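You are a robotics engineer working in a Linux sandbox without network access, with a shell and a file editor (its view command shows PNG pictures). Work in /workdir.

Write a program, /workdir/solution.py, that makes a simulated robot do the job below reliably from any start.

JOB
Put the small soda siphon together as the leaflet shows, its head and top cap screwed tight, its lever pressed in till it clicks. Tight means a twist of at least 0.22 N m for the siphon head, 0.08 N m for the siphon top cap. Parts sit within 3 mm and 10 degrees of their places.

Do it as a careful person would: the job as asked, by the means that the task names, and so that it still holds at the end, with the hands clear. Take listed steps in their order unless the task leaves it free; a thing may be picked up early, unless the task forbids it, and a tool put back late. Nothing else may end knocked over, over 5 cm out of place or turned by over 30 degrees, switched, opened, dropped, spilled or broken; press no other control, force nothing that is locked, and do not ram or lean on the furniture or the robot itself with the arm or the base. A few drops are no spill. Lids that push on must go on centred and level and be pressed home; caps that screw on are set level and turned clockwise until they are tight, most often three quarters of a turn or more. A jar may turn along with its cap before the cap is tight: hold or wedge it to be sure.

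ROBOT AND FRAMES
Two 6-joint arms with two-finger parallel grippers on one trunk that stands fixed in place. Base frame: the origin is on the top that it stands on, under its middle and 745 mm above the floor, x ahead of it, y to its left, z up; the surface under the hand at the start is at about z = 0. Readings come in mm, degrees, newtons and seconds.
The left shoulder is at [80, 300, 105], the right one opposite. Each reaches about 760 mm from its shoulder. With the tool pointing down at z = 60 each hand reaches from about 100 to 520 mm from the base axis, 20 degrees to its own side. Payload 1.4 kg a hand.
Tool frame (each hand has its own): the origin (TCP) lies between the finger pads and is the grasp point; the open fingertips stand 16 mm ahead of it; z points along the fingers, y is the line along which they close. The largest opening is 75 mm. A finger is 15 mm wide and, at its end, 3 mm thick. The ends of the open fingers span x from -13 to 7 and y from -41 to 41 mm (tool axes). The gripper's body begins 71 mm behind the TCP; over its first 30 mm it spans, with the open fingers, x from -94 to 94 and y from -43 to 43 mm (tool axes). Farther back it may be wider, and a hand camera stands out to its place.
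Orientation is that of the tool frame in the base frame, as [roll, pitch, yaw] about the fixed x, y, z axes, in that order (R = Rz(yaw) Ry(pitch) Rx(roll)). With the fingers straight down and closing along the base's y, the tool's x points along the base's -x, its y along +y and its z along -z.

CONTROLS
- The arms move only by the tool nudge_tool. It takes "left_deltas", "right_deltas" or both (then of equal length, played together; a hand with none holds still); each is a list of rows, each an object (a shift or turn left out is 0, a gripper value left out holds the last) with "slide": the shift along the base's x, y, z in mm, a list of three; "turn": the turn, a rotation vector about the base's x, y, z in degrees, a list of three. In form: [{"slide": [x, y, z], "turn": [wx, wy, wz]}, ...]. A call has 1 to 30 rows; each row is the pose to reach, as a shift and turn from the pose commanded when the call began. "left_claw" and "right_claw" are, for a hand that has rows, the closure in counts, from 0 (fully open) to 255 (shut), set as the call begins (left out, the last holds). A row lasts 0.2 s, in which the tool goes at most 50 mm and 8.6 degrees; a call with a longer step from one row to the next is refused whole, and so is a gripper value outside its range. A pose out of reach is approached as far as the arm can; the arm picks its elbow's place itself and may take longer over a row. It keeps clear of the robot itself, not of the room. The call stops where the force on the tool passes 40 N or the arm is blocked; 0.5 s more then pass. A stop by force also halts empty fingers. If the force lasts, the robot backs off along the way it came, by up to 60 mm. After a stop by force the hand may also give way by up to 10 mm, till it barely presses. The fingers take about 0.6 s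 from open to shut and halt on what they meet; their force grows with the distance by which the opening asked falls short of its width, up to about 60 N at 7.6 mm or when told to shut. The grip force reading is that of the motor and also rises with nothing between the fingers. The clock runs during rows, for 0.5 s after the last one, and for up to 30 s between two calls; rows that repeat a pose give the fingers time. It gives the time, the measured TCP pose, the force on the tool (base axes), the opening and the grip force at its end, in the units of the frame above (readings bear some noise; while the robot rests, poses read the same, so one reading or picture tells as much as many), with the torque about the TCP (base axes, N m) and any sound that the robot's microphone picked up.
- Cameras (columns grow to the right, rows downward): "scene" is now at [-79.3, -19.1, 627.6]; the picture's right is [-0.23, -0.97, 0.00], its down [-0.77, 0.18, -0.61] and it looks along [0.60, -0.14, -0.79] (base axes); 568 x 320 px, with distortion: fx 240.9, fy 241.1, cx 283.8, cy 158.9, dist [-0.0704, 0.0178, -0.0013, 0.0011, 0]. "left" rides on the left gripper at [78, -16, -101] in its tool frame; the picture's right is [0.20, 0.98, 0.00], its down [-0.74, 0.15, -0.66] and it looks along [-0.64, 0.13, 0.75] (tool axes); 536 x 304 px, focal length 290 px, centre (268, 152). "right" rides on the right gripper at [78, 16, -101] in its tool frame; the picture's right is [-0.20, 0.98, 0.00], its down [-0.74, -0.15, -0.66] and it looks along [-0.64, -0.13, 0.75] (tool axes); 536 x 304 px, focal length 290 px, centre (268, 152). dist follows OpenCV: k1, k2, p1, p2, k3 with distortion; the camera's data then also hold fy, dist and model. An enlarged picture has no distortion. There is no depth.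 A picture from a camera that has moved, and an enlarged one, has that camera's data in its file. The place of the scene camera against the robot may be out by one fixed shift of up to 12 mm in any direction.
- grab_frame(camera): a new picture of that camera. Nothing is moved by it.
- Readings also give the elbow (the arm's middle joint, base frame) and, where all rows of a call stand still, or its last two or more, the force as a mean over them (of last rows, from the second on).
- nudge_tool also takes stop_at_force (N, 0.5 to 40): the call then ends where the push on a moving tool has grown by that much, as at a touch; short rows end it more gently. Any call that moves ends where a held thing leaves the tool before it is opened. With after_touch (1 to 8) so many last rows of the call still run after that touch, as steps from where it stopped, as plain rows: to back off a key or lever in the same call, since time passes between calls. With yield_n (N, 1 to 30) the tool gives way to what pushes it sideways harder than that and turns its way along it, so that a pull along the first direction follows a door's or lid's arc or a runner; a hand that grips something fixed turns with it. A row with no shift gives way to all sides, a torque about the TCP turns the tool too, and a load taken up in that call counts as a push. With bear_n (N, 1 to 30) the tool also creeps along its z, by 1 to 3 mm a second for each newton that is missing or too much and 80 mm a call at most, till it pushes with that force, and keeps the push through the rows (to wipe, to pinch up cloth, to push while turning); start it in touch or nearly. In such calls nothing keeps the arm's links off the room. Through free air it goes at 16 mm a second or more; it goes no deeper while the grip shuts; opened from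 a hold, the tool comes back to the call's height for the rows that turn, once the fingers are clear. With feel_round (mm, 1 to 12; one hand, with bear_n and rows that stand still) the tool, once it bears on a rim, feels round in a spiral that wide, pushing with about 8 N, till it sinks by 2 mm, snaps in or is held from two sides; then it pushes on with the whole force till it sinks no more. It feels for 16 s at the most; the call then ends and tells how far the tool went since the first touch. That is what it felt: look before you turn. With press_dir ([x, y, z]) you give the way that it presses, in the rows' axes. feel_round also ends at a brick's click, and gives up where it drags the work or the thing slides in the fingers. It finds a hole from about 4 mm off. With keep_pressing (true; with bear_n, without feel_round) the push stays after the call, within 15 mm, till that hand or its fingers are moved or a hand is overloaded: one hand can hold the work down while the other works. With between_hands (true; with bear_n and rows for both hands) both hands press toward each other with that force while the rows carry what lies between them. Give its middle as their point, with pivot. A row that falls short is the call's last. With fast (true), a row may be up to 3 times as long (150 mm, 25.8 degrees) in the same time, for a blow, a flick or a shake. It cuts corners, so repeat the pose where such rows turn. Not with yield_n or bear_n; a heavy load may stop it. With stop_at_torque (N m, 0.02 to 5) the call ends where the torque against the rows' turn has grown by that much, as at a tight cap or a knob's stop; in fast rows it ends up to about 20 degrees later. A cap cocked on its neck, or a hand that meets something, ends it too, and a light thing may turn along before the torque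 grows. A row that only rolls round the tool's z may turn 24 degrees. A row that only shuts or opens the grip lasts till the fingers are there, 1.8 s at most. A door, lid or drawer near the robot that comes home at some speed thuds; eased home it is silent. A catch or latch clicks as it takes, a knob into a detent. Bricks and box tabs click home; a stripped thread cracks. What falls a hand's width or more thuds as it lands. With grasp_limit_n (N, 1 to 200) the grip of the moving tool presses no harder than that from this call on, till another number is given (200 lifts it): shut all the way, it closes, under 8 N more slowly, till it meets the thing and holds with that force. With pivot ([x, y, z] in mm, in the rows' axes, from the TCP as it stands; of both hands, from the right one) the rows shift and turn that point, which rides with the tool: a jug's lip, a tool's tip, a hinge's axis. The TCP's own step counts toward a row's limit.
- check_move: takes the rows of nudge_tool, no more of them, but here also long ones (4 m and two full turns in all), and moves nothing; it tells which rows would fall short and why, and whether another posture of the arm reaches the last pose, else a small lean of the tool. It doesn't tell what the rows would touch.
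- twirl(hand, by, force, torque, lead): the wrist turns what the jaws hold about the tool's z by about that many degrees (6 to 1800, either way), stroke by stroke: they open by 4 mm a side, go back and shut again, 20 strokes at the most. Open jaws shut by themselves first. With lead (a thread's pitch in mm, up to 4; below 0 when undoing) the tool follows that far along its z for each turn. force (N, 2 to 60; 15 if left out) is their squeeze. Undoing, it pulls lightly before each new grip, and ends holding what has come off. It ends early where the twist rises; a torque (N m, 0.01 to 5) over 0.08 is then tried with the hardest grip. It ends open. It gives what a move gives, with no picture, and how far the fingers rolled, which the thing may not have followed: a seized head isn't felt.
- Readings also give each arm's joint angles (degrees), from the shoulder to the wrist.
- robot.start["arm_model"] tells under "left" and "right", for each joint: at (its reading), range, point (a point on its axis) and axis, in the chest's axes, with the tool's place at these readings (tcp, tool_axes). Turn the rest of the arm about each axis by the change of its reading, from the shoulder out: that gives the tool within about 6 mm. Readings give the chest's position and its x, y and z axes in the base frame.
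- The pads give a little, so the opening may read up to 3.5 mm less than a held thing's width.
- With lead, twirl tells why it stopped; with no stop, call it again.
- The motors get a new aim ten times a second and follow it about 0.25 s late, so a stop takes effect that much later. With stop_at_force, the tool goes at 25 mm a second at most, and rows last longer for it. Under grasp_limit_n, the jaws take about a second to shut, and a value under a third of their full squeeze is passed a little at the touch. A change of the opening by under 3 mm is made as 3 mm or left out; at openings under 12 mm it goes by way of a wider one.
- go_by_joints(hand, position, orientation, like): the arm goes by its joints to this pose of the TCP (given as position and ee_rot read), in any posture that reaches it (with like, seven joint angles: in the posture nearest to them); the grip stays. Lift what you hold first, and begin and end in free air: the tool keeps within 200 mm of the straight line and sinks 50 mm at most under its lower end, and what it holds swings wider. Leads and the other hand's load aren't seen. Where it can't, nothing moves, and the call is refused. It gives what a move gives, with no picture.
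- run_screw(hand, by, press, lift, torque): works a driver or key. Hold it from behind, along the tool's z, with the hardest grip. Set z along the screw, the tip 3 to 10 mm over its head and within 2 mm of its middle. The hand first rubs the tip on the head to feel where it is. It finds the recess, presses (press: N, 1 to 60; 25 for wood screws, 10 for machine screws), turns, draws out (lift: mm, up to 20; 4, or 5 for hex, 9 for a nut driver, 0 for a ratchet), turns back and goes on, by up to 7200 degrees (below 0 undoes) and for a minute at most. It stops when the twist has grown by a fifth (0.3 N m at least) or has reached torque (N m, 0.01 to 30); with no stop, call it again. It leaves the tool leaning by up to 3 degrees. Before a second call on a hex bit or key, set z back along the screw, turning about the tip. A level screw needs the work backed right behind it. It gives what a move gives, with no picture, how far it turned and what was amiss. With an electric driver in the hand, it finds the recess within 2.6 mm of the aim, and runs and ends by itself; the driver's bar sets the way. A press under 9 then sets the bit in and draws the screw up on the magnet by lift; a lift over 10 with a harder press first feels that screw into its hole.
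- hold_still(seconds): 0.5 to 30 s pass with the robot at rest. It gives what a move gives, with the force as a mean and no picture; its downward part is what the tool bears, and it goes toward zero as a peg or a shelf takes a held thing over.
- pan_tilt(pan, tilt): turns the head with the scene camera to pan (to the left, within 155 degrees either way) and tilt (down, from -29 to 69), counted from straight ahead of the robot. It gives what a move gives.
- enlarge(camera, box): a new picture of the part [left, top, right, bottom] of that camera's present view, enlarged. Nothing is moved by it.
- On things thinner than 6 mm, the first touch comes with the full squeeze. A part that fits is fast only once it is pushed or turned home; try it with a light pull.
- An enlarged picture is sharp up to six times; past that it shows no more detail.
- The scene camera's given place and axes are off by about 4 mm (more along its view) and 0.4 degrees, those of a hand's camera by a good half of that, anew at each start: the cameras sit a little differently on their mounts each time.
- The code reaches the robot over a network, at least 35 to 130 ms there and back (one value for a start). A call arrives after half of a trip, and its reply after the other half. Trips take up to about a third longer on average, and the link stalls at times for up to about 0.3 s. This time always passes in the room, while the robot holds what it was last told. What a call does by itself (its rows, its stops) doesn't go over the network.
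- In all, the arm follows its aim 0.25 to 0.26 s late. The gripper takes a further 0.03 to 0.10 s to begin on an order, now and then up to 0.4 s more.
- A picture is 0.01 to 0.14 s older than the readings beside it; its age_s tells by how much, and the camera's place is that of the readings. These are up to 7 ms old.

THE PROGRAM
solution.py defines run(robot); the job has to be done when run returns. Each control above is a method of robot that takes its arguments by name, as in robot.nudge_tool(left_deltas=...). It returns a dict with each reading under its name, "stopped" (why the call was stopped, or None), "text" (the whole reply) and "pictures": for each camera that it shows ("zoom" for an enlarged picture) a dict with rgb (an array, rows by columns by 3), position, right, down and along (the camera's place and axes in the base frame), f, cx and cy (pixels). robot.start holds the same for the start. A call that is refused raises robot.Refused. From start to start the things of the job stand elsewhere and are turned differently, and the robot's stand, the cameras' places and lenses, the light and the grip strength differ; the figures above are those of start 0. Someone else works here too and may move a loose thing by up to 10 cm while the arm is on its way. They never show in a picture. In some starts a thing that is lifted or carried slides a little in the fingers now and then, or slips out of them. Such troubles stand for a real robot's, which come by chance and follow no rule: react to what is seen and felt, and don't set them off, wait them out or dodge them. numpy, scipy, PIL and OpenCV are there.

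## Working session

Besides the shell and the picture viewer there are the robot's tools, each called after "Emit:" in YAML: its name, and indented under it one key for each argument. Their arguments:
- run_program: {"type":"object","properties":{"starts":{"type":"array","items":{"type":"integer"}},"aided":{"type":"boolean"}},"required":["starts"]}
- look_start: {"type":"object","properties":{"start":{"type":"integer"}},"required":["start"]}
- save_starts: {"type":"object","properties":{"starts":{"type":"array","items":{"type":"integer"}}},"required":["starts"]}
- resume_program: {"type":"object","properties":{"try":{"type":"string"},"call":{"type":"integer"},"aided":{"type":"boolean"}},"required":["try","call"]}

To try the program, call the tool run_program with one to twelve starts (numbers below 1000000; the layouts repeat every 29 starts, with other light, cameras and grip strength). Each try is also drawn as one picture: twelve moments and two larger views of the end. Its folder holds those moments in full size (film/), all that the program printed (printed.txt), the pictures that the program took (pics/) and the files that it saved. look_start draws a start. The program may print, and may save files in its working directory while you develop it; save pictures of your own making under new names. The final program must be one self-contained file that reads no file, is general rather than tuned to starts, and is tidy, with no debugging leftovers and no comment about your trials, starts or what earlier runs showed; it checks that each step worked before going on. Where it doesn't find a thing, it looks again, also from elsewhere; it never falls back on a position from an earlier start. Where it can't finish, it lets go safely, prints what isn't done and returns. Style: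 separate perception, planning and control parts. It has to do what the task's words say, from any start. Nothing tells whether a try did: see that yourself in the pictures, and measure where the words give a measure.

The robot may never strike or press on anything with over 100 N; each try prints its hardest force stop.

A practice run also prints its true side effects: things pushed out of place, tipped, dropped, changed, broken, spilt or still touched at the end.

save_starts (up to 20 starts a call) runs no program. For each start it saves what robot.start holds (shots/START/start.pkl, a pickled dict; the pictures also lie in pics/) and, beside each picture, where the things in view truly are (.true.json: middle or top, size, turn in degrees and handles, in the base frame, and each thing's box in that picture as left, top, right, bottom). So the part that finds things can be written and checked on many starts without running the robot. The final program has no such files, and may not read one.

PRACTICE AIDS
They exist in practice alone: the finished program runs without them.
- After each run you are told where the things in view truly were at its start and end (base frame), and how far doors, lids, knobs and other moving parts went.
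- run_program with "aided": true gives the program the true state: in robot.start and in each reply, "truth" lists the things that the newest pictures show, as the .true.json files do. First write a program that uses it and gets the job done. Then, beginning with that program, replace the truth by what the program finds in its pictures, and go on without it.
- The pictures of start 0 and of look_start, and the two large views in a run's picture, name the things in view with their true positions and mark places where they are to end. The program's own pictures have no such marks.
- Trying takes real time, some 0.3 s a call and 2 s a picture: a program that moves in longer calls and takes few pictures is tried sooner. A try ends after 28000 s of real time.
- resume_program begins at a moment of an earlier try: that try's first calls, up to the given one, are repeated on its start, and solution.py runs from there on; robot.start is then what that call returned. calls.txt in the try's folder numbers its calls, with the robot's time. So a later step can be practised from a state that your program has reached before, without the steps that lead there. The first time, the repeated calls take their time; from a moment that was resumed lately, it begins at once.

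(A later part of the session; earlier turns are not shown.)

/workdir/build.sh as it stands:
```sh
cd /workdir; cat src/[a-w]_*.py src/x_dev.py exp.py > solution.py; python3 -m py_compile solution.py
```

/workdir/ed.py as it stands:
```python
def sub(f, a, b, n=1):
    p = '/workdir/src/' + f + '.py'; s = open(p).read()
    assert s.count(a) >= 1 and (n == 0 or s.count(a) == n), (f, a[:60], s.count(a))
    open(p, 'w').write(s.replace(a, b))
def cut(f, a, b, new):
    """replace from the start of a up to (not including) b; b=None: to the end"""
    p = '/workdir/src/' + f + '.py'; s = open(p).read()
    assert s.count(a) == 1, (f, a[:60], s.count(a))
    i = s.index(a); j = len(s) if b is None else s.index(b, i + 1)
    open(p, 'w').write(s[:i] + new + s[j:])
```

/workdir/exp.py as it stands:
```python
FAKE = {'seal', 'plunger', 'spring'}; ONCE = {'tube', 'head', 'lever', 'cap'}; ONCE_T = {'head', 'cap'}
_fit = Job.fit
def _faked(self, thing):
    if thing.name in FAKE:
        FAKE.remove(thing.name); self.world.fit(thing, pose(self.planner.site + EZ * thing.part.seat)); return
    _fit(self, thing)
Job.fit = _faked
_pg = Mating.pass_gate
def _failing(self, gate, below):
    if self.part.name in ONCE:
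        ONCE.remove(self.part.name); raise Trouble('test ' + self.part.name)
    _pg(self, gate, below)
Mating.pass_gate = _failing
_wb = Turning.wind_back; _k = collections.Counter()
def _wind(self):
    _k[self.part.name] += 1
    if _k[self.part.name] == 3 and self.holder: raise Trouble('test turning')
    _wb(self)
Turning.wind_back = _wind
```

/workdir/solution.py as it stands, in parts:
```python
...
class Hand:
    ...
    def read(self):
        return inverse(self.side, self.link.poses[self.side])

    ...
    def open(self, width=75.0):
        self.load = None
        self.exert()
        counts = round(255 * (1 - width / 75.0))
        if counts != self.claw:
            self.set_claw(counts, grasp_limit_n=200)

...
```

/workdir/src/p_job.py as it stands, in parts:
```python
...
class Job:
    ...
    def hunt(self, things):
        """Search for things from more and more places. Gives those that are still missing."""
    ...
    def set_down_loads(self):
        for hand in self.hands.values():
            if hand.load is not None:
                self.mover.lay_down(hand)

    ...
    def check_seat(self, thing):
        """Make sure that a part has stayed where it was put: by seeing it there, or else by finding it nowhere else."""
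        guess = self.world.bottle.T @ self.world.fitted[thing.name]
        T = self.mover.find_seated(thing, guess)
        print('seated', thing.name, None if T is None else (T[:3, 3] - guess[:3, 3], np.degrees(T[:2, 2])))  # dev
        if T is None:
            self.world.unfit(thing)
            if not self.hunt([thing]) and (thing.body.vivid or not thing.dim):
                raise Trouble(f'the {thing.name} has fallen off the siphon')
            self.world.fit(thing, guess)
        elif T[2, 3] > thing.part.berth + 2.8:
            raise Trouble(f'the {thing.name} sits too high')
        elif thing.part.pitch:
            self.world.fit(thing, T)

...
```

```bash
cd /workdir; grep -B22 "cannot be seen" runs/075_start5/out.txt | cut -c1-150 | grep -v examine; awk '/test cap/{f=1} f' runs/075_start5/out.txt | cut -c1-150 | head -12
```

```text
===== STEP 3 put the tube in place: call 197 clock 250.1 real 172 cpu 31
  # 67 sight tube 0.92 n68 [103.72 104.02   4.25] axis [53.67 19.93]
approach tube left 19 merit 44 lean 80 [-23.66  11.09 118.37  56.79   6.03 -42.33]
  # 68 sight tube 0.91 n72 [101.79 105.     5.17] axis [53.82 19.55]
  # 69 sight tube 0.92 n84 [102.01 104.73   4.36] axis [53.82 19.52]
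at grasp t262.7 left p [260.03 161.93  19.83] lag [1.37 0.83 1.08] E [-0.37 -0.5  -1.18 -0.02] F [ 0.9 -0.1  0.1] M [ 0.01  0.02 -0.04] w 43.5 0.0 Non
lifted t267.9 left p [259.06 162.03  77.46] lag [-0.91 -0.   -1.74] E [ 0.38  0.27  1.41 -0.  ] F [-0.7  0.4 -1.7] M [-0.01  0.    0.01] w 20.3 27.0 N
  # 70 inspect tube 0.82 n105 [102.47 106.28  60.89] axis [53.92 19.24]
   in hand change [-0.04 -0.23  0.22] [-1.99  0.04  0.75]
  gone []
  # 71 inspect tube 0.78 n104 [374.94 -59.18 208.35] axis [1.44 0.06]
   in hand change [ 0.03  1.73 -0.17] [-2.03  0.35  2.5 ]
  # 72 sight bottle 0.81 n141 [375.11 -61.96   2.23] axis [ 0.15 -0.28]
  hover 0 [ -0.59  -0.3  195.33]
  # 73 siphon right 0.73 n214 [374.85 -62.13   1.55] axis [ 0.05 -0.11]
  # 74 single 0.86 n79 [380.68 -57.91 194.98] axis [0.47 0.75]
  # 75 siphon right 0.74 n213 [375.28 -63.78   1.36] axis [0.11 0.  ]
  # 76 single 0.84 n79 [380.71 -57.94 194.94] axis [0.52 0.76]
  # 77 siphon right 0.76 n199 [375.17 -63.19   1.27] axis [ 0.19 -0.06]
  # 78 single 0.87 n78 [380.79 -57.84 194.93] axis [0.48 0.81]
  # 79 siphon right 0.76 n199 [375.05 -63.53   1.35] axis [ 0.16 -0.05]
  # 80 single 0.86 n78 [380.77 -57.84 194.89] axis [0.47 0.8 ]
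Trouble: the tube cannot be seen over the siphon
--
  foot [  0.53  -2.01 209.74] bias [ 1.1  -2.42  1.75]
Trouble: test head
  # 116 inspect head 0.76 n342 [373.7  -59.22 209.1 ] axis [-0.2  -0.01]
   in hand change [ 0.43 -0.71  0.32] [-0.01  0.01 -0.02]
  gone []
  # 117 siphon right 0.59 n247 [374.53 -59.03   0.14] axis [-0.01 -0.21]
  # 118 seated tube 0.50 n111 [375.46 -57.01  24.6 ] axis [-0.28 -0.92]
seated tube (array([ 0.85,  2.56, -0.4 ]), array([-0.28, -0.92]))
===== STEP 4 put the head in place: call 314 clock 386.1 real 271 cpu 47
  gone []
  # 119 inspect head 0.85 n341 [376.86 -58.76 218.49] axis [-0.15  0.46]
   in hand change [-0.02  0.01 -0.01] [-0.01  0.03  0.02]
  # 120 sight bottle 0.70 n202 [374.32 -64.75   1.26] axis [-0.19  0.64]
  hover 1 [ -0.28   1.72 209.68]
  # 121 siphon right 0.63 n356 [374.54 -60.96   0.44] axis [-0.01  0.  ]
  # 122 single 0.84 n106 [376.87 -59.08 211.6 ] axis [ 0.62 -0.16]
  # 123 siphon right 0.64 n357 [374.66 -61.06   0.43] axis [ 0.05 -0.04]
  # 124 single 0.87 n106 [376.85 -59.03 211.49] axis [ 0.64 -0.28]
  # 125 siphon right 0.64 n330 [374.52 -61.9    0.55] axis [0.06 0.02]
  # 126 single 0.89 n133 [377.01 -58.4  211.3 ] axis [ 0.65 -0.26]
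  # 127 siphon right 0.64 n330 [374.71 -61.28   0.39] axis [ 0.06 -0.03]
  # 128 single 0.90 n133 [376.85 -58.87 211.29] axis [ 0.67 -0.28]
Trouble: the head cannot be seen over the siphon
Trouble: test cap
  # 246 inspect cap 0.74 n189 [367.78 -64.81 263.26] axis [-0.58  0.89]
   in hand change [ 0.04 -0.31 -0.05] [-0.01  0.01  0.01]
  gone []
  # 247 siphon left 0.64 n148 [372.19 -64.47  -0.37] axis [-0.25  0.13]
  # 248 seated spring 0.33 n81 [368.16 -65.76 217.53] axis [ 0.12 -0.39]
  # 249 siphon right 0.78 n170 [367.84 -67.36   0.2 ] axis [0.17 0.31]
  # 250 seated spring 0.31 n103 [368.59 -65.41 221.94] axis [-0.05  0.19]
seated spring None
  # examine coloured 1.00 bare 1.00
  # 251 examine spring m0.58 0.58 n84 [334.43  61.34   0.04] axis [-0.03  0.26]
===== STEP 9 put the cap in place: call 788 clock 1026.4 real 793 cpu 119
```

```bash
cd /workdir; cat > e1.py <<'EOF'
from ed import *
sub('p_job', """            if not self.hunt([thing]) and (thing.body.vivid or not thing.dim):
""", """            if not self.hunt([thing]) and thing.dim:
                self.set_down_loads()
                self.hunt([thing])
            if thing.T is not None and not thing.dim:
""")
EOF
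python3 e1.py; : > exp.py; sh build.sh; cat runs/06[5-9]*/out.txt runs/07[01]*/out.txt | grep "^Trouble" | cut -c1-70 | sort | uniq -c | sort -rn; ls -d runs/06[5-9]* runs/07[01]* | wc -l
```

```text
      7 Trouble: there is no way to grip the seal
      5 Trouble: the tube cannot be seen over the siphon
      5 Trouble: the bottle is not where it was
      4 Trouble: the spring is not where it was
      4 Trouble: the head cannot be seen over the siphon
      3 Trouble: there is no way to grip the spring
      2 Trouble: the lever is not where it was
      2 Trouble: the left hand was stopped: stopped in row 5 (left hand): the 
      2 Trouble: the left hand cannot reach its goal
      1 Trouble: there is no free path for the right arm
      1 Trouble: the seal is not where it was
      1 Trouble: the seal cannot be fitted as it is held
      1 Trouble: the right hand was stopped: stopped in row 8 (right hand): th
      1 Trouble: the right hand was stopped: right hand out of reach, approach
      1 Trouble: the right hand fell short of its goal
      1 Trouble: the right hand cannot reach its goal
      1 Trouble: the lever does not go in
      1 Trouble: the left hand was stopped: stopped in row 17 (left hand): the
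      1 Trouble: the left hand was stopped: left hand out of reach, approached
      1 Trouble: the left hand fell short of its goal
29
```

Emit:
run_program:
  starts: [38,43,41,48,49,50,51,53,55,58,59,60]

```text
start 38: the program ran to its end; ended at 1143 s after 803 calls; force stops 0; side effects: none; picture: runs/076_start38/film.png
truly, at the start (base frame, mm): small siphon bottle middle [394.0, -171.0, 93.0], turned 25.0 degrees; neck seal middle [308.0, 256.0, 6.0], turned -13.0 degrees; dip tube middle [400.0, 276.0, 100.0], turned -121.0 degrees; valve plunger middle [209.0, 181.0, 19.0], turned 4.0 degrees; siphon head middle [357.0, 441.0, 13.0], turned -47.0 degrees; siphon lever middle [299.0, -68.0, 7.0], turned 11.0 degrees; siphon top cap middle [402.0, 71.0, 14.0], turned 75.0 degrees; tube stand middle [400.0, 276.0, 25.0], turned -121.0 degrees; siphon leaflet middle [611.0, 387.0, 133.0], turned -85.0 degrees; bicarbonate box middle [655.0, -470.0, 85.0], turned -100.0 degrees
truly, at the end (base frame, mm): small siphon bottle middle [285.0, 33.0, 93.0], turned -19.0 degrees; neck seal middle [286.0, 33.0, 184.0], turned 180.0 degrees; dip tube middle [285.0, 33.0, 113.0], turned 106.0 degrees; valve spring middle [286.0, 34.0, 231.0], turned -113.0 degrees; siphon head middle [280.0, 14.0, 202.0], turned 75.0 degrees; siphon lever middle [292.0, 59.0, 225.0], turned 75.0 degrees; siphon top cap middle [285.0, 33.0, 238.0], turned 98.0 degrees
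Trouble: the seal is not where it was
The siphon is put together.

start 43: the program ran to its end; ended at 1136 s after 813 calls; force stops 0; side effects: none; picture: runs/076_start43/film.png
truly, at the start (base frame, mm): small siphon bottle middle [417.0, 292.0, 93.0], turned -160.0 degrees; neck seal middle [333.0, 125.0, 6.0], turned -100.0 degrees; dip tube middle [493.0, 188.0, 100.0], turned -133.0 degrees; valve plunger middle [181.0, 175.0, 19.0], turned 179.0 degrees; siphon head middle [214.0, 116.0, 13.0], turned -120.0 degrees; siphon lever middle [238.0, -293.0, 7.0], turned -36.0 degrees; siphon top cap middle [267.0, 14.0, 14.0], turned 83.0 degrees; tube stand middle [492.0, 188.0, 25.0], turned -133.0 degrees; bicarbonate box middle [131.0, -513.0, 85.0], turned -145.0 degrees; siphon leaflet middle [717.0, 110.0, 133.0], turned -134.0 degrees
truly, at the end (base frame, mm): small siphon bottle middle [369.0, -24.0, 93.0], turned 64.0 degrees; valve spring middle [370.0, -24.0, 231.0], turned -78.0 degrees; siphon head middle [355.0, -38.0, 202.0], turned 45.0 degrees; siphon lever middle [387.0, -5.0, 225.0], turned 46.0 degrees; siphon top cap middle [369.0, -24.0, 238.0], turned 120.0 degrees
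Trouble: the spring is not where it was
The siphon is put together.

start 41: the program ran to its end; ended at 1200 s after 839 calls; force stops 0; side effects: none; picture: runs/076_start41/film.png
truly, at the start (base frame, mm): small siphon bottle middle [280.0, 384.0, 93.0], turned 123.0 degrees; neck seal middle [376.0, 67.0, 6.0], turned 14.0 degrees; dip tube middle [537.0, 310.0, 100.0], turned -121.0 degrees; valve plunger middle [282.0, 219.0, 19.0], turned 159.0 degrees; siphon head middle [607.0, 422.0, 13.0], turned -70.0 degrees; siphon lever middle [273.0, 68.0, 7.0], turned -103.0 degrees; siphon top cap middle [234.0, -116.0, 14.0], turned 80.0 degrees; bicarbonate box middle [166.0, -407.0, 85.0], turned -145.0 degrees
truly, at the end (base frame, mm): small siphon bottle middle [341.0, -51.0, 93.0], turned -163.0 degrees; valve plunger middle [341.0, -51.0, 224.0], turned -69.0 degrees; siphon head middle [328.0, -36.0, 202.0], turned -48.0 degrees; siphon lever middle [359.0, -70.0, 225.0], turned -48.0 degrees; siphon top cap middle [341.0, -51.0, 238.0], turned 59.0 degrees
The siphon is put together.

start 48: the program ran to its end; ended at 1136 s after 784 calls; force stops 0; side effects: none; picture: runs/076_start48/film.png
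truly, at the start (base frame, mm): small siphon bottle middle [412.0, 40.0, 93.0], turned -171.0 degrees; neck seal middle [288.0, 285.0, 6.0], turned -92.0 degrees; dip tube middle [433.0, 312.0, 100.0], turned -159.0 degrees; valve plunger middle [47.0, 129.0, 19.0], turned -36.0 degrees; siphon head middle [538.0, 408.0, 13.0], turned -111.0 degrees; siphon lever middle [255.0, 227.0, 7.0], turned -85.0 degrees; siphon top cap middle [325.0, -51.0, 14.0], turned 160.0 degrees; tube stand middle [434.0, 313.0, 25.0], turned -159.0 degrees; bicarbonate box middle [166.0, -407.0, 85.0], turned -145.0 degrees; siphon leaflet middle [719.0, 250.0, 133.0], turned -133.0 degrees
truly, at the end (base frame, mm): small siphon bottle middle [409.0, 39.0, 93.0], turned 16.0 degrees; valve plunger middle [409.0, 39.0, 224.0], turned 173.0 degrees; valve spring middle [410.0, 40.0, 231.0], turned 172.0 degrees; siphon head middle [392.0, 48.0, 202.0], turned -26.0 degrees; siphon lever middle [433.0, 27.0, 225.0], turned -26.0 degrees; siphon top cap middle [409.0, 39.0, 238.0], turned -167.0 degrees
The siphon is put together.

start 49: the program ran to its end; ended at 1098 s after 781 calls; force stops 0; side effects: none; picture: runs/076_start49/film.png
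truly, at the start (base frame, mm): small siphon bottle middle [273.0, 159.0, 93.0], turned -41.0 degrees; neck seal middle [410.0, -53.0, 6.0], turned 22.0 degrees; dip tube middle [403.0, 307.0, 100.0], turned -102.0 degrees; valve plunger middle [270.0, -241.0, 19.0], turned 26.0 degrees; valve spring middle [464.0, 130.0, 8.0], turned 53.0 degrees; siphon head middle [404.0, 56.0, 13.0], turned 100.0 degrees; siphon lever middle [431.0, -164.0, 7.0], turned -79.0 degrees; siphon top cap middle [482.0, -80.0, 14.0], turned 104.0 degrees; tube stand middle [403.0, 306.0, 25.0], turned -102.0 degrees; siphon leaflet middle [572.0, 466.0, 133.0], turned -89.0 degrees; bicarbonate box middle [655.0, -470.0, 85.0], turned -100.0 degrees
truly, at the end (base frame, mm): small siphon bottle middle [260.0, -4.0, 93.0], turned 164.0 degrees; dip tube middle [260.0, -5.0, 113.0], turned 46.0 degrees; siphon head middle [269.0, 12.0, 202.0], turned -120.0 degrees; siphon lever middle [246.0, -27.0, 225.0], turned -121.0 degrees; siphon top cap middle [260.0, -4.0, 238.0], turned 117.0 degrees
The siphon is put together.

start 50: the program ran to its end; ended at 1067 s after 730 calls; force stops 0; side effects: none; picture: runs/076_start50/film.png
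truly, at the start (base frame, mm): small siphon bottle middle [324.0, 60.0, 93.0], turned -26.0 degrees; neck seal middle [468.0, 97.0, 6.0], turned -73.0 degrees; dip tube middle [360.0, 367.0, 100.0], turned -112.0 degrees; valve plunger middle [333.0, 138.0, 19.0], turned -95.0 degrees; valve spring middle [191.0, 124.0, 8.0], turned 66.0 degrees; siphon head middle [186.0, 458.0, 13.0], turned -55.0 degrees; siphon lever middle [353.0, -161.0, 7.0], turned 124.0 degrees; siphon top cap middle [358.0, 208.0, 14.0], turned 174.0 degrees; tube stand middle [360.0, 367.0, 25.0], turned -112.0 degrees; siphon leaflet middle [595.0, 441.0, 133.0], turned -99.0 degrees; bicarbonate box middle [655.0, -370.0, 85.0], turned -100.0 degrees
truly, at the end (base frame, mm): small siphon bottle middle [324.0, 60.0, 93.0], turned -31.0 degrees; neck seal middle [324.0, 60.0, 184.0], turned 172.0 degrees; siphon head middle [341.0, 50.0, 202.0], turned 149.0 degrees; siphon lever middle [302.0, 73.0, 225.0], turned 149.0 degrees; siphon top cap middle [324.0, 60.0, 238.0], turned 151.0 degrees
Trouble: the seal has left the hand
Trouble: the seal is not where it was
The siphon is put together.

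start 51: the program ran to its end; ended at 1032 s after 717 calls; force stops 0; side effects: none; picture: runs/076_start51/film.png
truly, at the start (base frame, mm): small siphon bottle middle [258.0, 44.0, 93.0], turned 41.0 degrees; neck seal middle [586.0, 244.0, 6.0], turned -163.0 degrees; dip tube middle [422.0, 163.0, 100.0], turned -140.0 degrees; valve plunger middle [335.0, 111.0, 19.0], turned -24.0 degrees; siphon head middle [328.0, 276.0, 13.0], turned 138.0 degrees; siphon lever middle [114.0, 9.0, 7.0], turned 72.0 degrees; siphon top cap middle [208.0, 164.0, 14.0], turned 69.0 degrees; tube stand middle [422.0, 163.0, 25.0], turned -140.0 degrees; siphon leaflet middle [811.0, 195.0, 133.0], turned -134.0 degrees
truly, at the end (base frame, mm): small siphon bottle middle [250.0, 46.0, 93.0], turned 133.0 degrees; neck seal middle [249.0, 46.0, 184.0], turned -111.0 degrees; siphon head middle [263.0, 32.0, 202.0], turned 133.0 degrees; siphon lever middle [232.0, 65.0, 225.0], turned 133.0 degrees; siphon top cap middle [250.0, 46.0, 238.0], turned 94.0 degrees
The siphon is put together.

start 53: the program ran to its end; ended at 1097 s after 791 calls; force stops 0; side effects: none; picture: runs/076_start53/film.png
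truly, at the start (base frame, mm): small siphon bottle middle [344.0, -41.0, 93.0], turned -79.0 degrees; neck seal middle [243.0, 87.0, 6.0], turned 143.0 degrees; dip tube middle [455.0, -111.0, 100.0], turned -173.0 degrees; valve plunger middle [384.0, -121.0, 19.0], turned -107.0 degrees; siphon head middle [422.0, 65.0, 13.0], turned 79.0 degrees; siphon lever middle [277.0, 32.0, 7.0], turned -167.0 degrees; siphon top cap middle [148.0, -111.0, 14.0], turned 95.0 degrees; tube stand middle [455.0, -111.0, 25.0], turned -173.0 degrees; siphon leaflet middle [743.0, -301.0, 133.0], turned -180.0 degrees
truly, at the end (base frame, mm): small siphon bottle middle [338.0, -40.0, 93.0], turned 104.0 degrees; neck seal middle [338.0, -40.0, 184.0], turned -33.0 degrees; valve spring middle [339.0, -39.0, 231.0], turned 172.0 degrees; siphon head middle [348.0, -23.0, 202.0], turned -121.0 degrees; siphon lever middle [324.0, -63.0, 225.0], turned -121.0 degrees; siphon top cap middle [338.0, -40.0, 238.0], turned 142.0 degrees
Trouble: the seal is not where it was
The siphon is put together.

start 55: the program ran to its end; ended at 1111 s after 739 calls; force stops 0; side effects: none; picture: runs/076_start55/film.png
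truly, at the start (base frame, mm): small siphon bottle middle [240.0, -13.0, 93.0], turned 113.0 degrees; neck seal middle [396.0, -48.0, 6.0], turned 126.0 degrees; dip tube middle [336.0, 180.0, 100.0], turned -152.0 degrees; valve plunger middle [237.0, 97.0, 19.0], turned -83.0 degrees; valve spring middle [124.0, 5.0, 8.0], turned -95.0 degrees; siphon head middle [185.0, 249.0, 13.0], turned -126.0 degrees; siphon lever middle [227.0, -125.0, 7.0], turned 129.0 degrees; siphon top cap middle [142.0, -104.0, 14.0], turned 135.0 degrees; tube stand middle [336.0, 180.0, 25.0], turned -152.0 degrees; bicarbonate box middle [131.0, -513.0, 85.0], turned -145.0 degrees; siphon leaflet middle [700.0, 153.0, 133.0], turned -135.0 degrees
truly, at the end (base frame, mm): small siphon bottle middle [243.0, -16.0, 93.0], turned 5.0 degrees; siphon head middle [232.0, -33.0, 202.0], turned 58.0 degrees; siphon lever middle [257.0, 6.0, 225.0], turned 57.0 degrees; siphon top cap middle [243.0, -16.0, 238.0], turned 86.0 degrees
Trouble: the spring is not where it was
The siphon is put together.

start 58: the program ran to its end; ended at 1067 s after 746 calls; force stops 0; side effects: none; picture: runs/076_start58/film.png
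truly, at the start (base frame, mm): small siphon bottle middle [331.0, 57.0, 93.0], turned 171.0 degrees; neck seal middle [259.0, 216.0, 6.0], turned -167.0 degrees; dip tube middle [496.0, -14.0, 100.0], turned -170.0 degrees; valve plunger middle [358.0, -58.0, 19.0], turned -108.0 degrees; valve spring middle [438.0, -229.0, 8.0], turned 137.0 degrees; siphon head middle [396.0, -142.0, 13.0], turned -134.0 degrees; siphon lever middle [205.0, -148.0, 7.0], turned -41.0 degrees; siphon top cap middle [224.0, -15.0, 14.0], turned 165.0 degrees; tube stand middle [496.0, -14.0, 25.0], turned -170.0 degrees; siphon leaflet middle [755.0, -280.0, 133.0], turned -178.0 degrees
truly, at the end (base frame, mm): small siphon bottle middle [321.0, 52.0, 93.0], turned -9.0 degrees; valve plunger middle [321.0, 52.0, 224.0], turned 75.0 degrees; valve spring middle [321.0, 53.0, 231.0], turned 162.0 degrees; siphon head middle [306.0, 65.0, 202.0], turned -42.0 degrees; siphon lever middle [341.0, 34.0, 225.0], turned -41.0 degrees; siphon top cap middle [321.0, 52.0, 238.0], turned 176.0 degrees
The siphon is put together.

start 59: the program ran to its end; ended at 1014 s after 703 calls; force stops 0; side effects: none; picture: runs/076_start59/film.png
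truly, at the start (base frame, mm): small siphon bottle middle [364.0, 47.0, 93.0], turned 119.0 degrees; neck seal middle [264.0, 236.0, 6.0], turned 165.0 degrees; dip tube middle [538.0, 289.0, 100.0], turned -151.0 degrees; valve plunger middle [452.0, 220.0, 19.0], turned 121.0 degrees; valve spring middle [410.0, 189.0, 8.0], turned 52.0 degrees; siphon head middle [404.0, 478.0, 13.0], turned 156.0 degrees; siphon lever middle [178.0, -65.0, 7.0], turned 13.0 degrees; siphon top cap middle [109.0, 50.0, 14.0], turned -165.0 degrees; tube stand middle [538.0, 289.0, 25.0], turned -151.0 degrees; bicarbonate box middle [202.0, -442.0, 85.0], turned -145.0 degrees; siphon leaflet middle [784.0, 206.0, 133.0], turned -140.0 degrees
truly, at the end (base frame, mm): small siphon bottle middle [364.0, 47.0, 93.0], turned -4.0 degrees; valve plunger middle [364.0, 48.0, 224.0], turned -26.0 degrees; valve spring middle [364.0, 47.0, 231.0], turned 27.0 degrees; siphon head middle [350.0, 61.0, 202.0], turned -47.0 degrees; siphon lever middle [382.0, 28.0, 225.0], turned -47.0 degrees; siphon top cap middle [364.0, 47.0, 238.0], turned -65.0 degrees
The siphon is put together.

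start 60: the program ran to its end; ended at 989 s after 692 calls; force stops 0; side effects: none; picture: runs/076_start60/film.png
truly, at the start (base frame, mm): small siphon bottle middle [200.0, 26.0, 93.0], turned -77.0 degrees; neck seal middle [355.0, 370.0, 6.0], turned 173.0 degrees; dip tube middle [390.0, 261.0, 100.0], turned -54.0 degrees; valve plunger middle [315.0, -205.0, 19.0], turned 25.0 degrees; valve spring middle [357.0, -39.0, 8.0], turned 14.0 degrees; siphon head middle [233.0, 130.0, 13.0], turned 17.0 degrees; siphon lever middle [455.0, -92.0, 7.0], turned 84.0 degrees; siphon top cap middle [484.0, -216.0, 14.0], turned 53.0 degrees; tube stand middle [390.0, 261.0, 25.0], turned -54.0 degrees; bicarbonate box middle [655.0, -470.0, 85.0], turned -100.0 degrees; siphon leaflet middle [595.0, 448.0, 133.0], turned -93.0 degrees
truly, at the end (base frame, mm): small siphon bottle middle [203.0, 26.0, 93.0], turned -77.0 degrees; dip tube middle [203.0, 26.0, 113.0], turned -126.0 degrees; siphon head middle [197.0, 7.0, 202.0], turned 74.0 degrees; siphon lever middle [210.0, 51.0, 225.0], turned 74.0 degrees; siphon top cap middle [203.0, 26.0, 238.0], turned 99.0 degrees
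The siphon is put together.
```

```bash
cd /workdir && cp -r src bak/src_076 && wc -l src/*.py && cat final.sh build.sh && cat exp.py | head
```

```text
   205 src/a_geom.py
   191 src/b_shapes.py
   157 src/c_parts.py
   276 src/d_vision.py
   113 src/e_calib.py
   168 src/f_scene.py
   235 src/f_sight.py
   177 src/f_survey.py
   206 src/g_collide.py
   402 src/h_plan.py
   246 src/k_hand.py
   278 src/m_moves.py
   252 src/n_siphon.py
   310 src/p_job.py
    87 src/x_dev.py
  3303 total
cd /workdir && cat src/[a-w]_*.py | grep -v '  # dev$' > solution.py && python3 -c "import ast;ast.parse(open('solution.py').read())"
cd /workdir; cat src/[a-w]_*.py src/x_dev.py exp.py > solution.py; python3 -m py_compile solution.py
```

```bash
cd /workdir && sh final.sh && wc solution.py && python3 -c "import ast;ast.parse(open('solution.py').read())" && sed -n 1,420p solution.py
```

```text
  3185  19425 163963 solution.py
import collections
import contextlib
import copy
import functools
import itertools
import math

import cv2
import numpy as np
from scipy import ndimage
from scipy.spatial.transform import Rotation

# =====================================================================================
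# Geometry: poses are 4 x 4 matrices, lengths are millimetres, angles are degrees
# =====================================================================================

SIDES = ('left', 'right')
EX, EY, EZ = np.eye(3)


def other(side):
    return 'right' if side == 'left' else 'left'


def unit(v):
    v = np.asarray(v, float)
    return v / max(np.linalg.norm(v), 1e-12)


def norm(v):
    return float(np.linalg.norm(v))


def wrap(angle):
    return (angle + 180.0) % 360.0 - 180.0


def cross(a, b):
    return np.array([a[1] * b[2] - a[2] * b[1], a[2] * b[0] - a[0] * b[2], a[0] * b[1] - a[1] * b[0]])


def rot(vector):
    """The rotation matrix of a rotation vector."""
    return cv2.Rodrigues(np.radians(np.asarray(vector, float)))[0]


def rotvec(matrix):
    return Rotation.from_matrix(matrix[:3, :3]).as_rotvec(degrees=True)


def rot_x(angle):
    c, s = math.cos(math.radians(angle)), math.sin(math.radians(angle))
    return np.array([[1, 0, 0], [0, c, -s], [0, s, c]])


def rot_y(angle):
    c, s = math.cos(math.radians(angle)), math.sin(math.radians(angle))
    return np.array([[c, 0, s], [0, 1, 0], [-s, 0, c]])


def rot_z(angle):
    c, s = math.cos(math.radians(angle)), math.sin(math.radians(angle))
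    return np.array([[c, -s, 0], [s, c, 0], [0, 0, 1]])


def pose(position=(0, 0, 0), rotation=None):
    T = np.eye(4)
    T[:3, 3] = position
    if rotation is not None:
        T[:3, :3] = rotation
    return T


def inv(T):
    return pose(-T[:3, :3].T @ T[:3, 3], T[:3, :3].T)


def apply(T, points):
    return np.asarray(points, float) @ T[:3, :3].T + T[:3, 3]


def shifted(T, by):
    return pose(T[:3, 3] + by, T[:3, :3])


def turned(T, rotation, about):
    """T turned by a rotation matrix about a point."""
    return pose(about + rotation @ (T[:3, 3] - about), rotation @ T[:3, :3])


def angle_between(a, b):
    return math.degrees(math.atan2(norm(cross(a, b)), float(np.dot(a, b))))


def align(a, b):
    """The smallest rotation that takes direction a to direction b."""
    axis = cross(unit(a), unit(b))
    if norm(axis) < 1e-9:
        if np.dot(a, b) > 0:
            return np.eye(3)
        axis = cross(a, EX if abs(unit(a)[0]) < 0.9 else EY)
    return rot(unit(axis) * angle_between(a, b))


def heading(v):
    return math.degrees(math.atan2(v[1], v[0]))


def direction(angle):
    return np.array([math.cos(math.radians(angle)), math.sin(math.radians(angle)), 0.0])


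def gap(A, B):
    """Distance and angle between two poses."""
    cosine = (np.trace(A[:3, :3].T @ B[:3, :3]) - 1) / 2
    return norm(A[:3, 3] - B[:3, 3]), math.degrees(math.acos(min(1.0, max(-1.0, cosine))))


def blend(A, B, t):
    turn = rotvec(B[:3, :3] @ A[:3, :3].T)
    return pose(A[:3, 3] + t * (B[:3, 3] - A[:3, 3]), rot(turn * t) @ A[:3, :3])


def hand_rotation(yaw, lean):
    """Fingers that close level and lean from straight down toward the heading yaw."""
    return rot_z(yaw) @ rot_y(180.0 - lean)


# =====================================================================================
# Kinematics: joints are (swing, shoulder, elbow, wrist pitch, wrist yaw, roll)
# =====================================================================================

ARM_BASE = {'left': np.array([60.0, 300.0, 105.0]), 'right': np.array([60.0, -300.0, 105.0])}
SHOULDER_OUT, UPPER_ARM, WRIST_LINK = 20.0, 264.0, 74.0
FOREARM, FOREARM_BEND = math.hypot(60, 245), math.degrees(math.atan2(60, 245))
WRIST_TO_TCP = np.array([44.0, 0.0, 166.3])
JOINT_LOW = {side: np.array([swing, -88.0, 2.0, -88.0, -88.0, -118.0]) for side, swing in zip(SIDES, (-173.0, -148.0))}
JOINT_HIGH = {side: np.array([swing, 118.0, 175.0, 88.0, 88.0, 118.0]) for side, swing in zip(SIDES, (148.0, 173.0))}
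JOINT_SPRING = np.radians([80.0, 80.0, 80.0, 10.0, 10.0, 10.0])
JOINT_FRICTION = np.array([0.3, 0.45, 0.45, 0.05, 0.04, 0.04])


def joint_frames(side, q):
    """Frames at the shoulder, the elbow, the wrist's pitch joint, the wrist's middle and the TCP."""
    swing = rot_z(q[0])
    shoulder = pose(ARM_BASE[side] + swing[:, 0] * SHOULDER_OUT, swing @ rot_y(q[1]))
    elbow = pose(apply(shoulder, (0, 0, UPPER_ARM)), swing @ rot_y(q[1] + q[2]))
    pitch = pose(apply(elbow, (-60, 0, 245)), swing @ rot_y(q[1] + q[2] + q[3]))
    wrist = pose(apply(pitch, (0, 0, WRIST_LINK)), pitch[:3, :3] @ rot_x(q[4]))
    tool = wrist[:3, :3] @ rot_z(q[5])
    return shoulder, elbow, pitch, wrist, pose(wrist[:3, 3] + tool @ WRIST_TO_TCP, tool)


def forward(side, q):
    return joint_frames(side, q)[-1]


def inverse(side, T):
    """The joint angles that reach a TCP pose, whatever their limits; None where the arm is too short."""
    w = T[:3, 3] - T[:3, :3] @ WRIST_TO_TCP - ARM_BASE[side]
    swing = heading(w)
    R = rot_z(-swing) @ T[:3, :3]
    yaw = math.degrees(math.asin(max(-1.0, min(1.0, -R[1, 2]))))
    pitch = math.degrees(math.atan2(R[0, 2], R[2, 2]))
    pitch += 360.0 if pitch < -60 else 0.0
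    roll = math.degrees(math.atan2(R[1, 0], R[1, 1]))
    out = math.hypot(w[0], w[1]) - SHOULDER_OUT - WRIST_LINK * math.sin(math.radians(pitch))
    up = w[2] - WRIST_LINK * math.cos(math.radians(pitch))
    cosine = (out * out + up * up - UPPER_ARM ** 2 - FOREARM ** 2) / (2 * UPPER_ARM * FOREARM)
    if abs(cosine) > 1:
        return None
    bend = math.acos(cosine)
    shoulder = math.degrees(math.atan2(out, up) - math.atan2(FOREARM * math.sin(bend), UPPER_ARM + FOREARM * cosine))
    elbow = math.degrees(bend) + FOREARM_BEND
    return np.array([swing, shoulder, elbow, pitch - shoulder - elbow, yaw, roll])


def levers(side, q, point):
    """Each joint's torque (N m) for a unit force (N) at a point of the tool's frame and for a unit torque, along x, y and z."""
    shoulder, elbow, pitch, wrist, tool = joint_frames(side, q)
    axes = np.array([EZ, shoulder[:3, 1], elbow[:3, 1], pitch[:3, 1], wrist[:3, 0], wrist[:3, 2]])
    centres = np.array([ARM_BASE[side]] + [F[:3, 3] for F in (shoulder, elbow, pitch, wrist, wrist)])
    return np.c_[np.cross(axes, apply(tool, point) - centres) / 1000, axes]


def joint_margin(side, q):
    """How far the nearest joint is from its limit, or the elbow from a straight arm."""
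    if q is None:
        return -180.0
    return float(min(np.min(q - JOINT_LOW[side]), np.min(JOINT_HIGH[side] - q), q[2] - FOREARM_BEND - 12.0))


def outreach(side, q):
    """How far the TCP is from the axis about which the arm swings."""
    return norm((forward(side, q)[:3, 3] - ARM_BASE[side])[:2])


def read_joints(side, reply):
    j = reply[side + '_joint angles']
    s = -1.0 if side == 'left' else 1.0
    return np.array([s * j[0], j[1], j[3], j[4], s * (j[5] - 90.0), s * j[6]])


def read_pose(side, reply):
    return pose(reply[side + '_position'], Rotation.from_euler('xyz', reply[side + '_ee_rot'], degrees=True).as_matrix())


# =====================================================================================
# Shapes: solids that know their inside and the edges that they show to an eye
# =====================================================================================

def _spaced(length, step):
    n = max(2, int(length / step))
    return (np.arange(n) + 0.5) / n


def _segment(a, b, step, weight=1.0):
    t = _spaced(norm(b - a), step)
    return a + t[:, None] * (b - a), np.tile(unit(b - a), (len(t), 1)), np.full(len(t), weight)


def _ring(r, z, step, weight=1.0):
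    a = 2 * np.pi * _spaced(2 * np.pi * r, step)
    c, s = np.cos(a), np.sin(a)
    return np.c_[r * c, r * s, np.full(len(a), z)], np.c_[-s, c, 0 * a], np.full(len(a), weight)


def _limbs(r0, z0, r1, z1, eye, step, weight=1.0):
    """The two outlines of a cone's piece that stands on the z axis."""
    slope = (r1 - r0) / (z1 - z0)
    cosine = (r0 + slope * (eye[2] - z0)) / max(math.hypot(eye[0], eye[1]), 1e-6)
    if abs(cosine) >= 1:
        return []
    sides = [direction(heading(eye) + sign * math.degrees(math.acos(cosine))) for sign in (-1, 1)]
    return [_segment(r0 * d + z0 * EZ, r1 * d + z1 * EZ, step, weight) for d in sides]


class Lathe:
    """A solid of revolution. Its profile is a list of (radius, height, weight of the ring's edge there)."""

    CELL = 0.1

    def __init__(self, profile, frame=None, outline=1.0):
        self.profile = np.array(profile, float)
        self.frame = np.eye(4) if frame is None else frame
        self.outline = outline
        self.low = self.profile[:, 1].min() - 1
        cells = (self.profile[:, :2] - (0, self.low)) / self.CELL
        self.raster = np.zeros((int(cells[:, 1].max()) + 10, int(cells[:, 0].max()) + 10), np.uint8)
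        cv2.fillPoly(self.raster, [np.round(cells * 16).astype(np.int32)], 1, shift=4)
        self.raster = cv2.erode(self.raster, np.ones((3, 3), np.uint8))

    def inside(self, points):
        p = apply(inv(self.frame), points)
        col = np.minimum((np.hypot(p[..., 0], p[..., 1]) / self.CELL + 0.5).astype(int), self.raster.shape[1] - 1)
        row = np.clip(((p[..., 2] - self.low) / self.CELL + 0.5).astype(int), 0, self.raster.shape[0] - 1)
        return self.raster[row, col] > 0

    def edges(self, eye, step):
        eye = apply(inv(self.frame), eye)
        found = [_ring(r, z, step, w) for r, z, w in self.profile if w > 0]
        for (r0, z0, _), (r1, z1, _) in zip(self.profile[:-1], self.profile[1:]):
            if z1 - z0 > 0.9 and self.outline:
                found += _limbs(r0, z0, r1, z1, eye, step, self.outline)
        return [(apply(self.frame, p), t @ self.frame[:3, :3].T, w) for p, t, w in found]


def rod(a, b, radius, end=0.0):
    a, b = np.array(a, float), np.array(b, float)
    length = norm(b - a)
    return Lathe([(0, 0, 0), (radius, 0, 0), (radius, length, end), (0, length, 0)], pose(a, align(EZ, b - a)))


class Coil:
    """A wire wound about the z axis. Its course is a list of (turns, height)."""

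    def __init__(self, radius, wire, course):
        self.radius, self.wire, self.course = radius, wire, np.array(course, float)

    def _centre(self, turns):
        angle = 2 * np.pi * turns
        return np.stack([self.radius * np.cos(angle), self.radius * np.sin(angle), np.interp(turns, *self.course.T)], -1)

    def inside(self, points):
        turns = (np.arctan2(points[..., 1], points[..., 0]) / (2 * np.pi) % 1)[..., None] + np.arange(math.ceil(self.course[-1, 0]))
        up = np.abs(np.interp(turns, *self.course.T, right=1e3) - points[..., 2:]).min(-1)
        return np.hypot(up, np.hypot(points[..., 0], points[..., 1]) - self.radius) < self.wire - 0.1

    def edges(self, eye, step):
        turns = _spaced(2 * np.pi * self.radius * self.course[-1, 0], step) * self.course[-1, 0]
        centres = self._centre(turns)
        tangents = (self._centre(turns + 1e-4) - centres) / (2e-4 * np.pi * self.radius)
        out = np.cross(tangents, eye - centres)
        out *= self.wire / np.linalg.norm(out, axis=1)[:, None]
        return [(centres + sign * out, tangents, np.ones(len(turns))) for sign in (-1, 1)]


class Block:
    """A convex solid between two end faces with the same number of corners."""

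    def __init__(self, first, second, weight=1.0):
        self.first, self.second, self.weight = np.array(first, float), np.array(second, float), weight
        middle = np.vstack([self.first, self.second]).mean(0)
        n = len(self.first)
        faces = [self.first, self.second]
        faces += [np.array([self.first[i], self.first[(i + 1) % n], self.second[(i + 1) % n], self.second[i]]) for i in range(n)]
        self.planes = []
        for face in faces:
            normal = unit(cross(face[2] - face[0], face[-1] - face[1]))
            normal *= np.sign(normal @ (face.mean(0) - middle))
            self.planes.append(np.append(normal, -normal @ face.mean(0)))
        self.planes = np.array(self.planes)

    def inside(self, points, skin=0.15):
        return (points @ self.planes[:, :3].T + self.planes[:, 3]).max(-1) < -skin

    def edges(self, eye, step):
        if not self.weight:
            return []
        pairs = list(zip(self.first, self.second))
        for face in (self.first, self.second):
            pairs += list(zip(face, np.roll(face, 1, 0)))
        return [_segment(a, b, step, self.weight) for a, b in pairs]


def box(x0, x1, y0, y1, z0, z1, weight=1.0):
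    return Block(*[[(x, y0, z0), (x, y1, z0), (x, y1, z1), (x, y0, z1)] for x in (x0, x1)], weight)


class Shape:
    """Solids joined together, less a cut, with further straight edges."""

    RAY = np.cumsum(np.r_[0.5, 0.3 * 1.055 ** np.arange(56)])

    def __init__(self, solids, middle, cut=None, lines=()):
        self.solids, self.middle, self.cut = solids, np.array(middle, float), cut
        self.lines = np.array(lines, float)

    def inside(self, points):
        hit = np.any([s.inside(points) for s in self.solids], 0)
        return hit & ~self.cut.inside(points, -0.1) if self.cut else hit

    def around(self, middle):
        """The same shape, to be fitted about another point."""
        twin = copy.copy(self)
        twin.middle = np.array(middle, float)
        return twin

    def hides(self, points, eye):
        ray = eye - points
        ray /= np.linalg.norm(ray, axis=1)[:, None]
        return self.inside(points[:, None] + self.RAY[None, :, None] * ray[:, None]).any(1)

    def edges(self, eye, step):
        """Points, tangents and weights of the edges that the eye sees."""
        found = [e for s in self.solids for e in s.edges(eye, step)] + [_segment(a, b, step) for a, b in self.lines]
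        points, tangents, weights = (np.concatenate(c) for c in zip(*found))
        keep = ~self.hides(points, eye)
        if self.cut:
            keep &= ~self.cut.inside(points)
        return points[keep], tangents[keep], weights[keep]


class Group(Shape):
    """Shapes fixed to each other, each with its pose. Those that are mere covers hide edges, but have none."""

    def __init__(self, members, covers, middle):
        self.members, self.covers, self.middle = members, members + covers, np.array(middle, float)

    def inside(self, points):
        return np.any([shape.inside(apply(inv(T), points)) for shape, T in self.covers], 0)

    def edges(self, eye, step):
        found = []
        for shape, T in self.members:
            points, tangents, weights = shape.edges(apply(inv(T), eye), step)
            points, keep = apply(T, points), np.ones(len(points), bool)
            for cover, where in self.covers:
                if cover is not shape and keep.any():
                    keep[keep] = ~cover.hides(apply(inv(where), points[keep]), apply(inv(where), eye))
            found.append((points[keep], tangents[keep] @ T[:3, :3].T, weights[keep]))
        return tuple(np.concatenate(c) for c in zip(*found))


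class Squashed(Shape):
    """A soft shape, pressed together along its y to a share of its width."""

    def __init__(self, shape, share):
        self.shape, self.scale, self.middle = shape, np.array([1, share, 1]), shape.middle

    def inside(self, points):
        return self.shape.inside(points / self.scale)

    def edges(self, eye, step):
        points, tangents, weights = self.shape.edges(eye / self.scale, step)
        return points * self.scale, tangents * self.scale, weights


# =====================================================================================
# The parts. Each has its origin at its foot and z upward, as it sits in the siphon
# =====================================================================================

def _spout(*body):
    """The parts of the head that are not round: the spout and, opposite it, the slot for the lever."""
    course = [(14, 0, 25.5), (41.25, 0, 28.6), (46.25, 0, 26.7), (55.05, 0, 12.1)]
    spout = [rod(a, b, 4.65, end) for a, b, end in zip(course, course[1:], (0, 0, 1))]
    lines = [[(-12.6, -3.1, 46), (-12.6, 3.1, 46)]]
    for y in (-3.1, 3.1):
        lines += [[(-12.6, y, 46), (-12.6, y, 59)], [(-12.6, y, 59), (-8, y, 59)]]
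    return Shape(list(body) + spout, (0, 0, 35), box(-20, -4, -3.1, 3.1, 46, 70) if body else None, lines)


def _lever():
    ring = Lathe([(3.1, 0, 0), (7, 0, 1), (7, 5, 1), (3.7, 5, 0.5), (3.1, 4.4, 1)])
    ends = [[(x, -6.7, 0.1), (x, 6.7, 0.1), (x, 6.7, top), (x, -6.7, top)] for x, top in ((20.7, 9.1), (58.8, 13.4))]
    return Shape([ring, box(6, 21, -2.45, 2.45, 0, 5), Block(*ends, 0.6)], (22, 0, 4))


_HUB = Lathe([(0, 25, 0), (15.3, 25, 0), (15.3, 1.2, 1), (16.3, 0, 0.6), (20, 0, 1), (20, 30, 1), (13, 33, 0.7),
              (13, 59, 1), (8.7, 59, 0.8), (8, 58, 0.4), (8, 34, 0), (0, 34, 0)])
```

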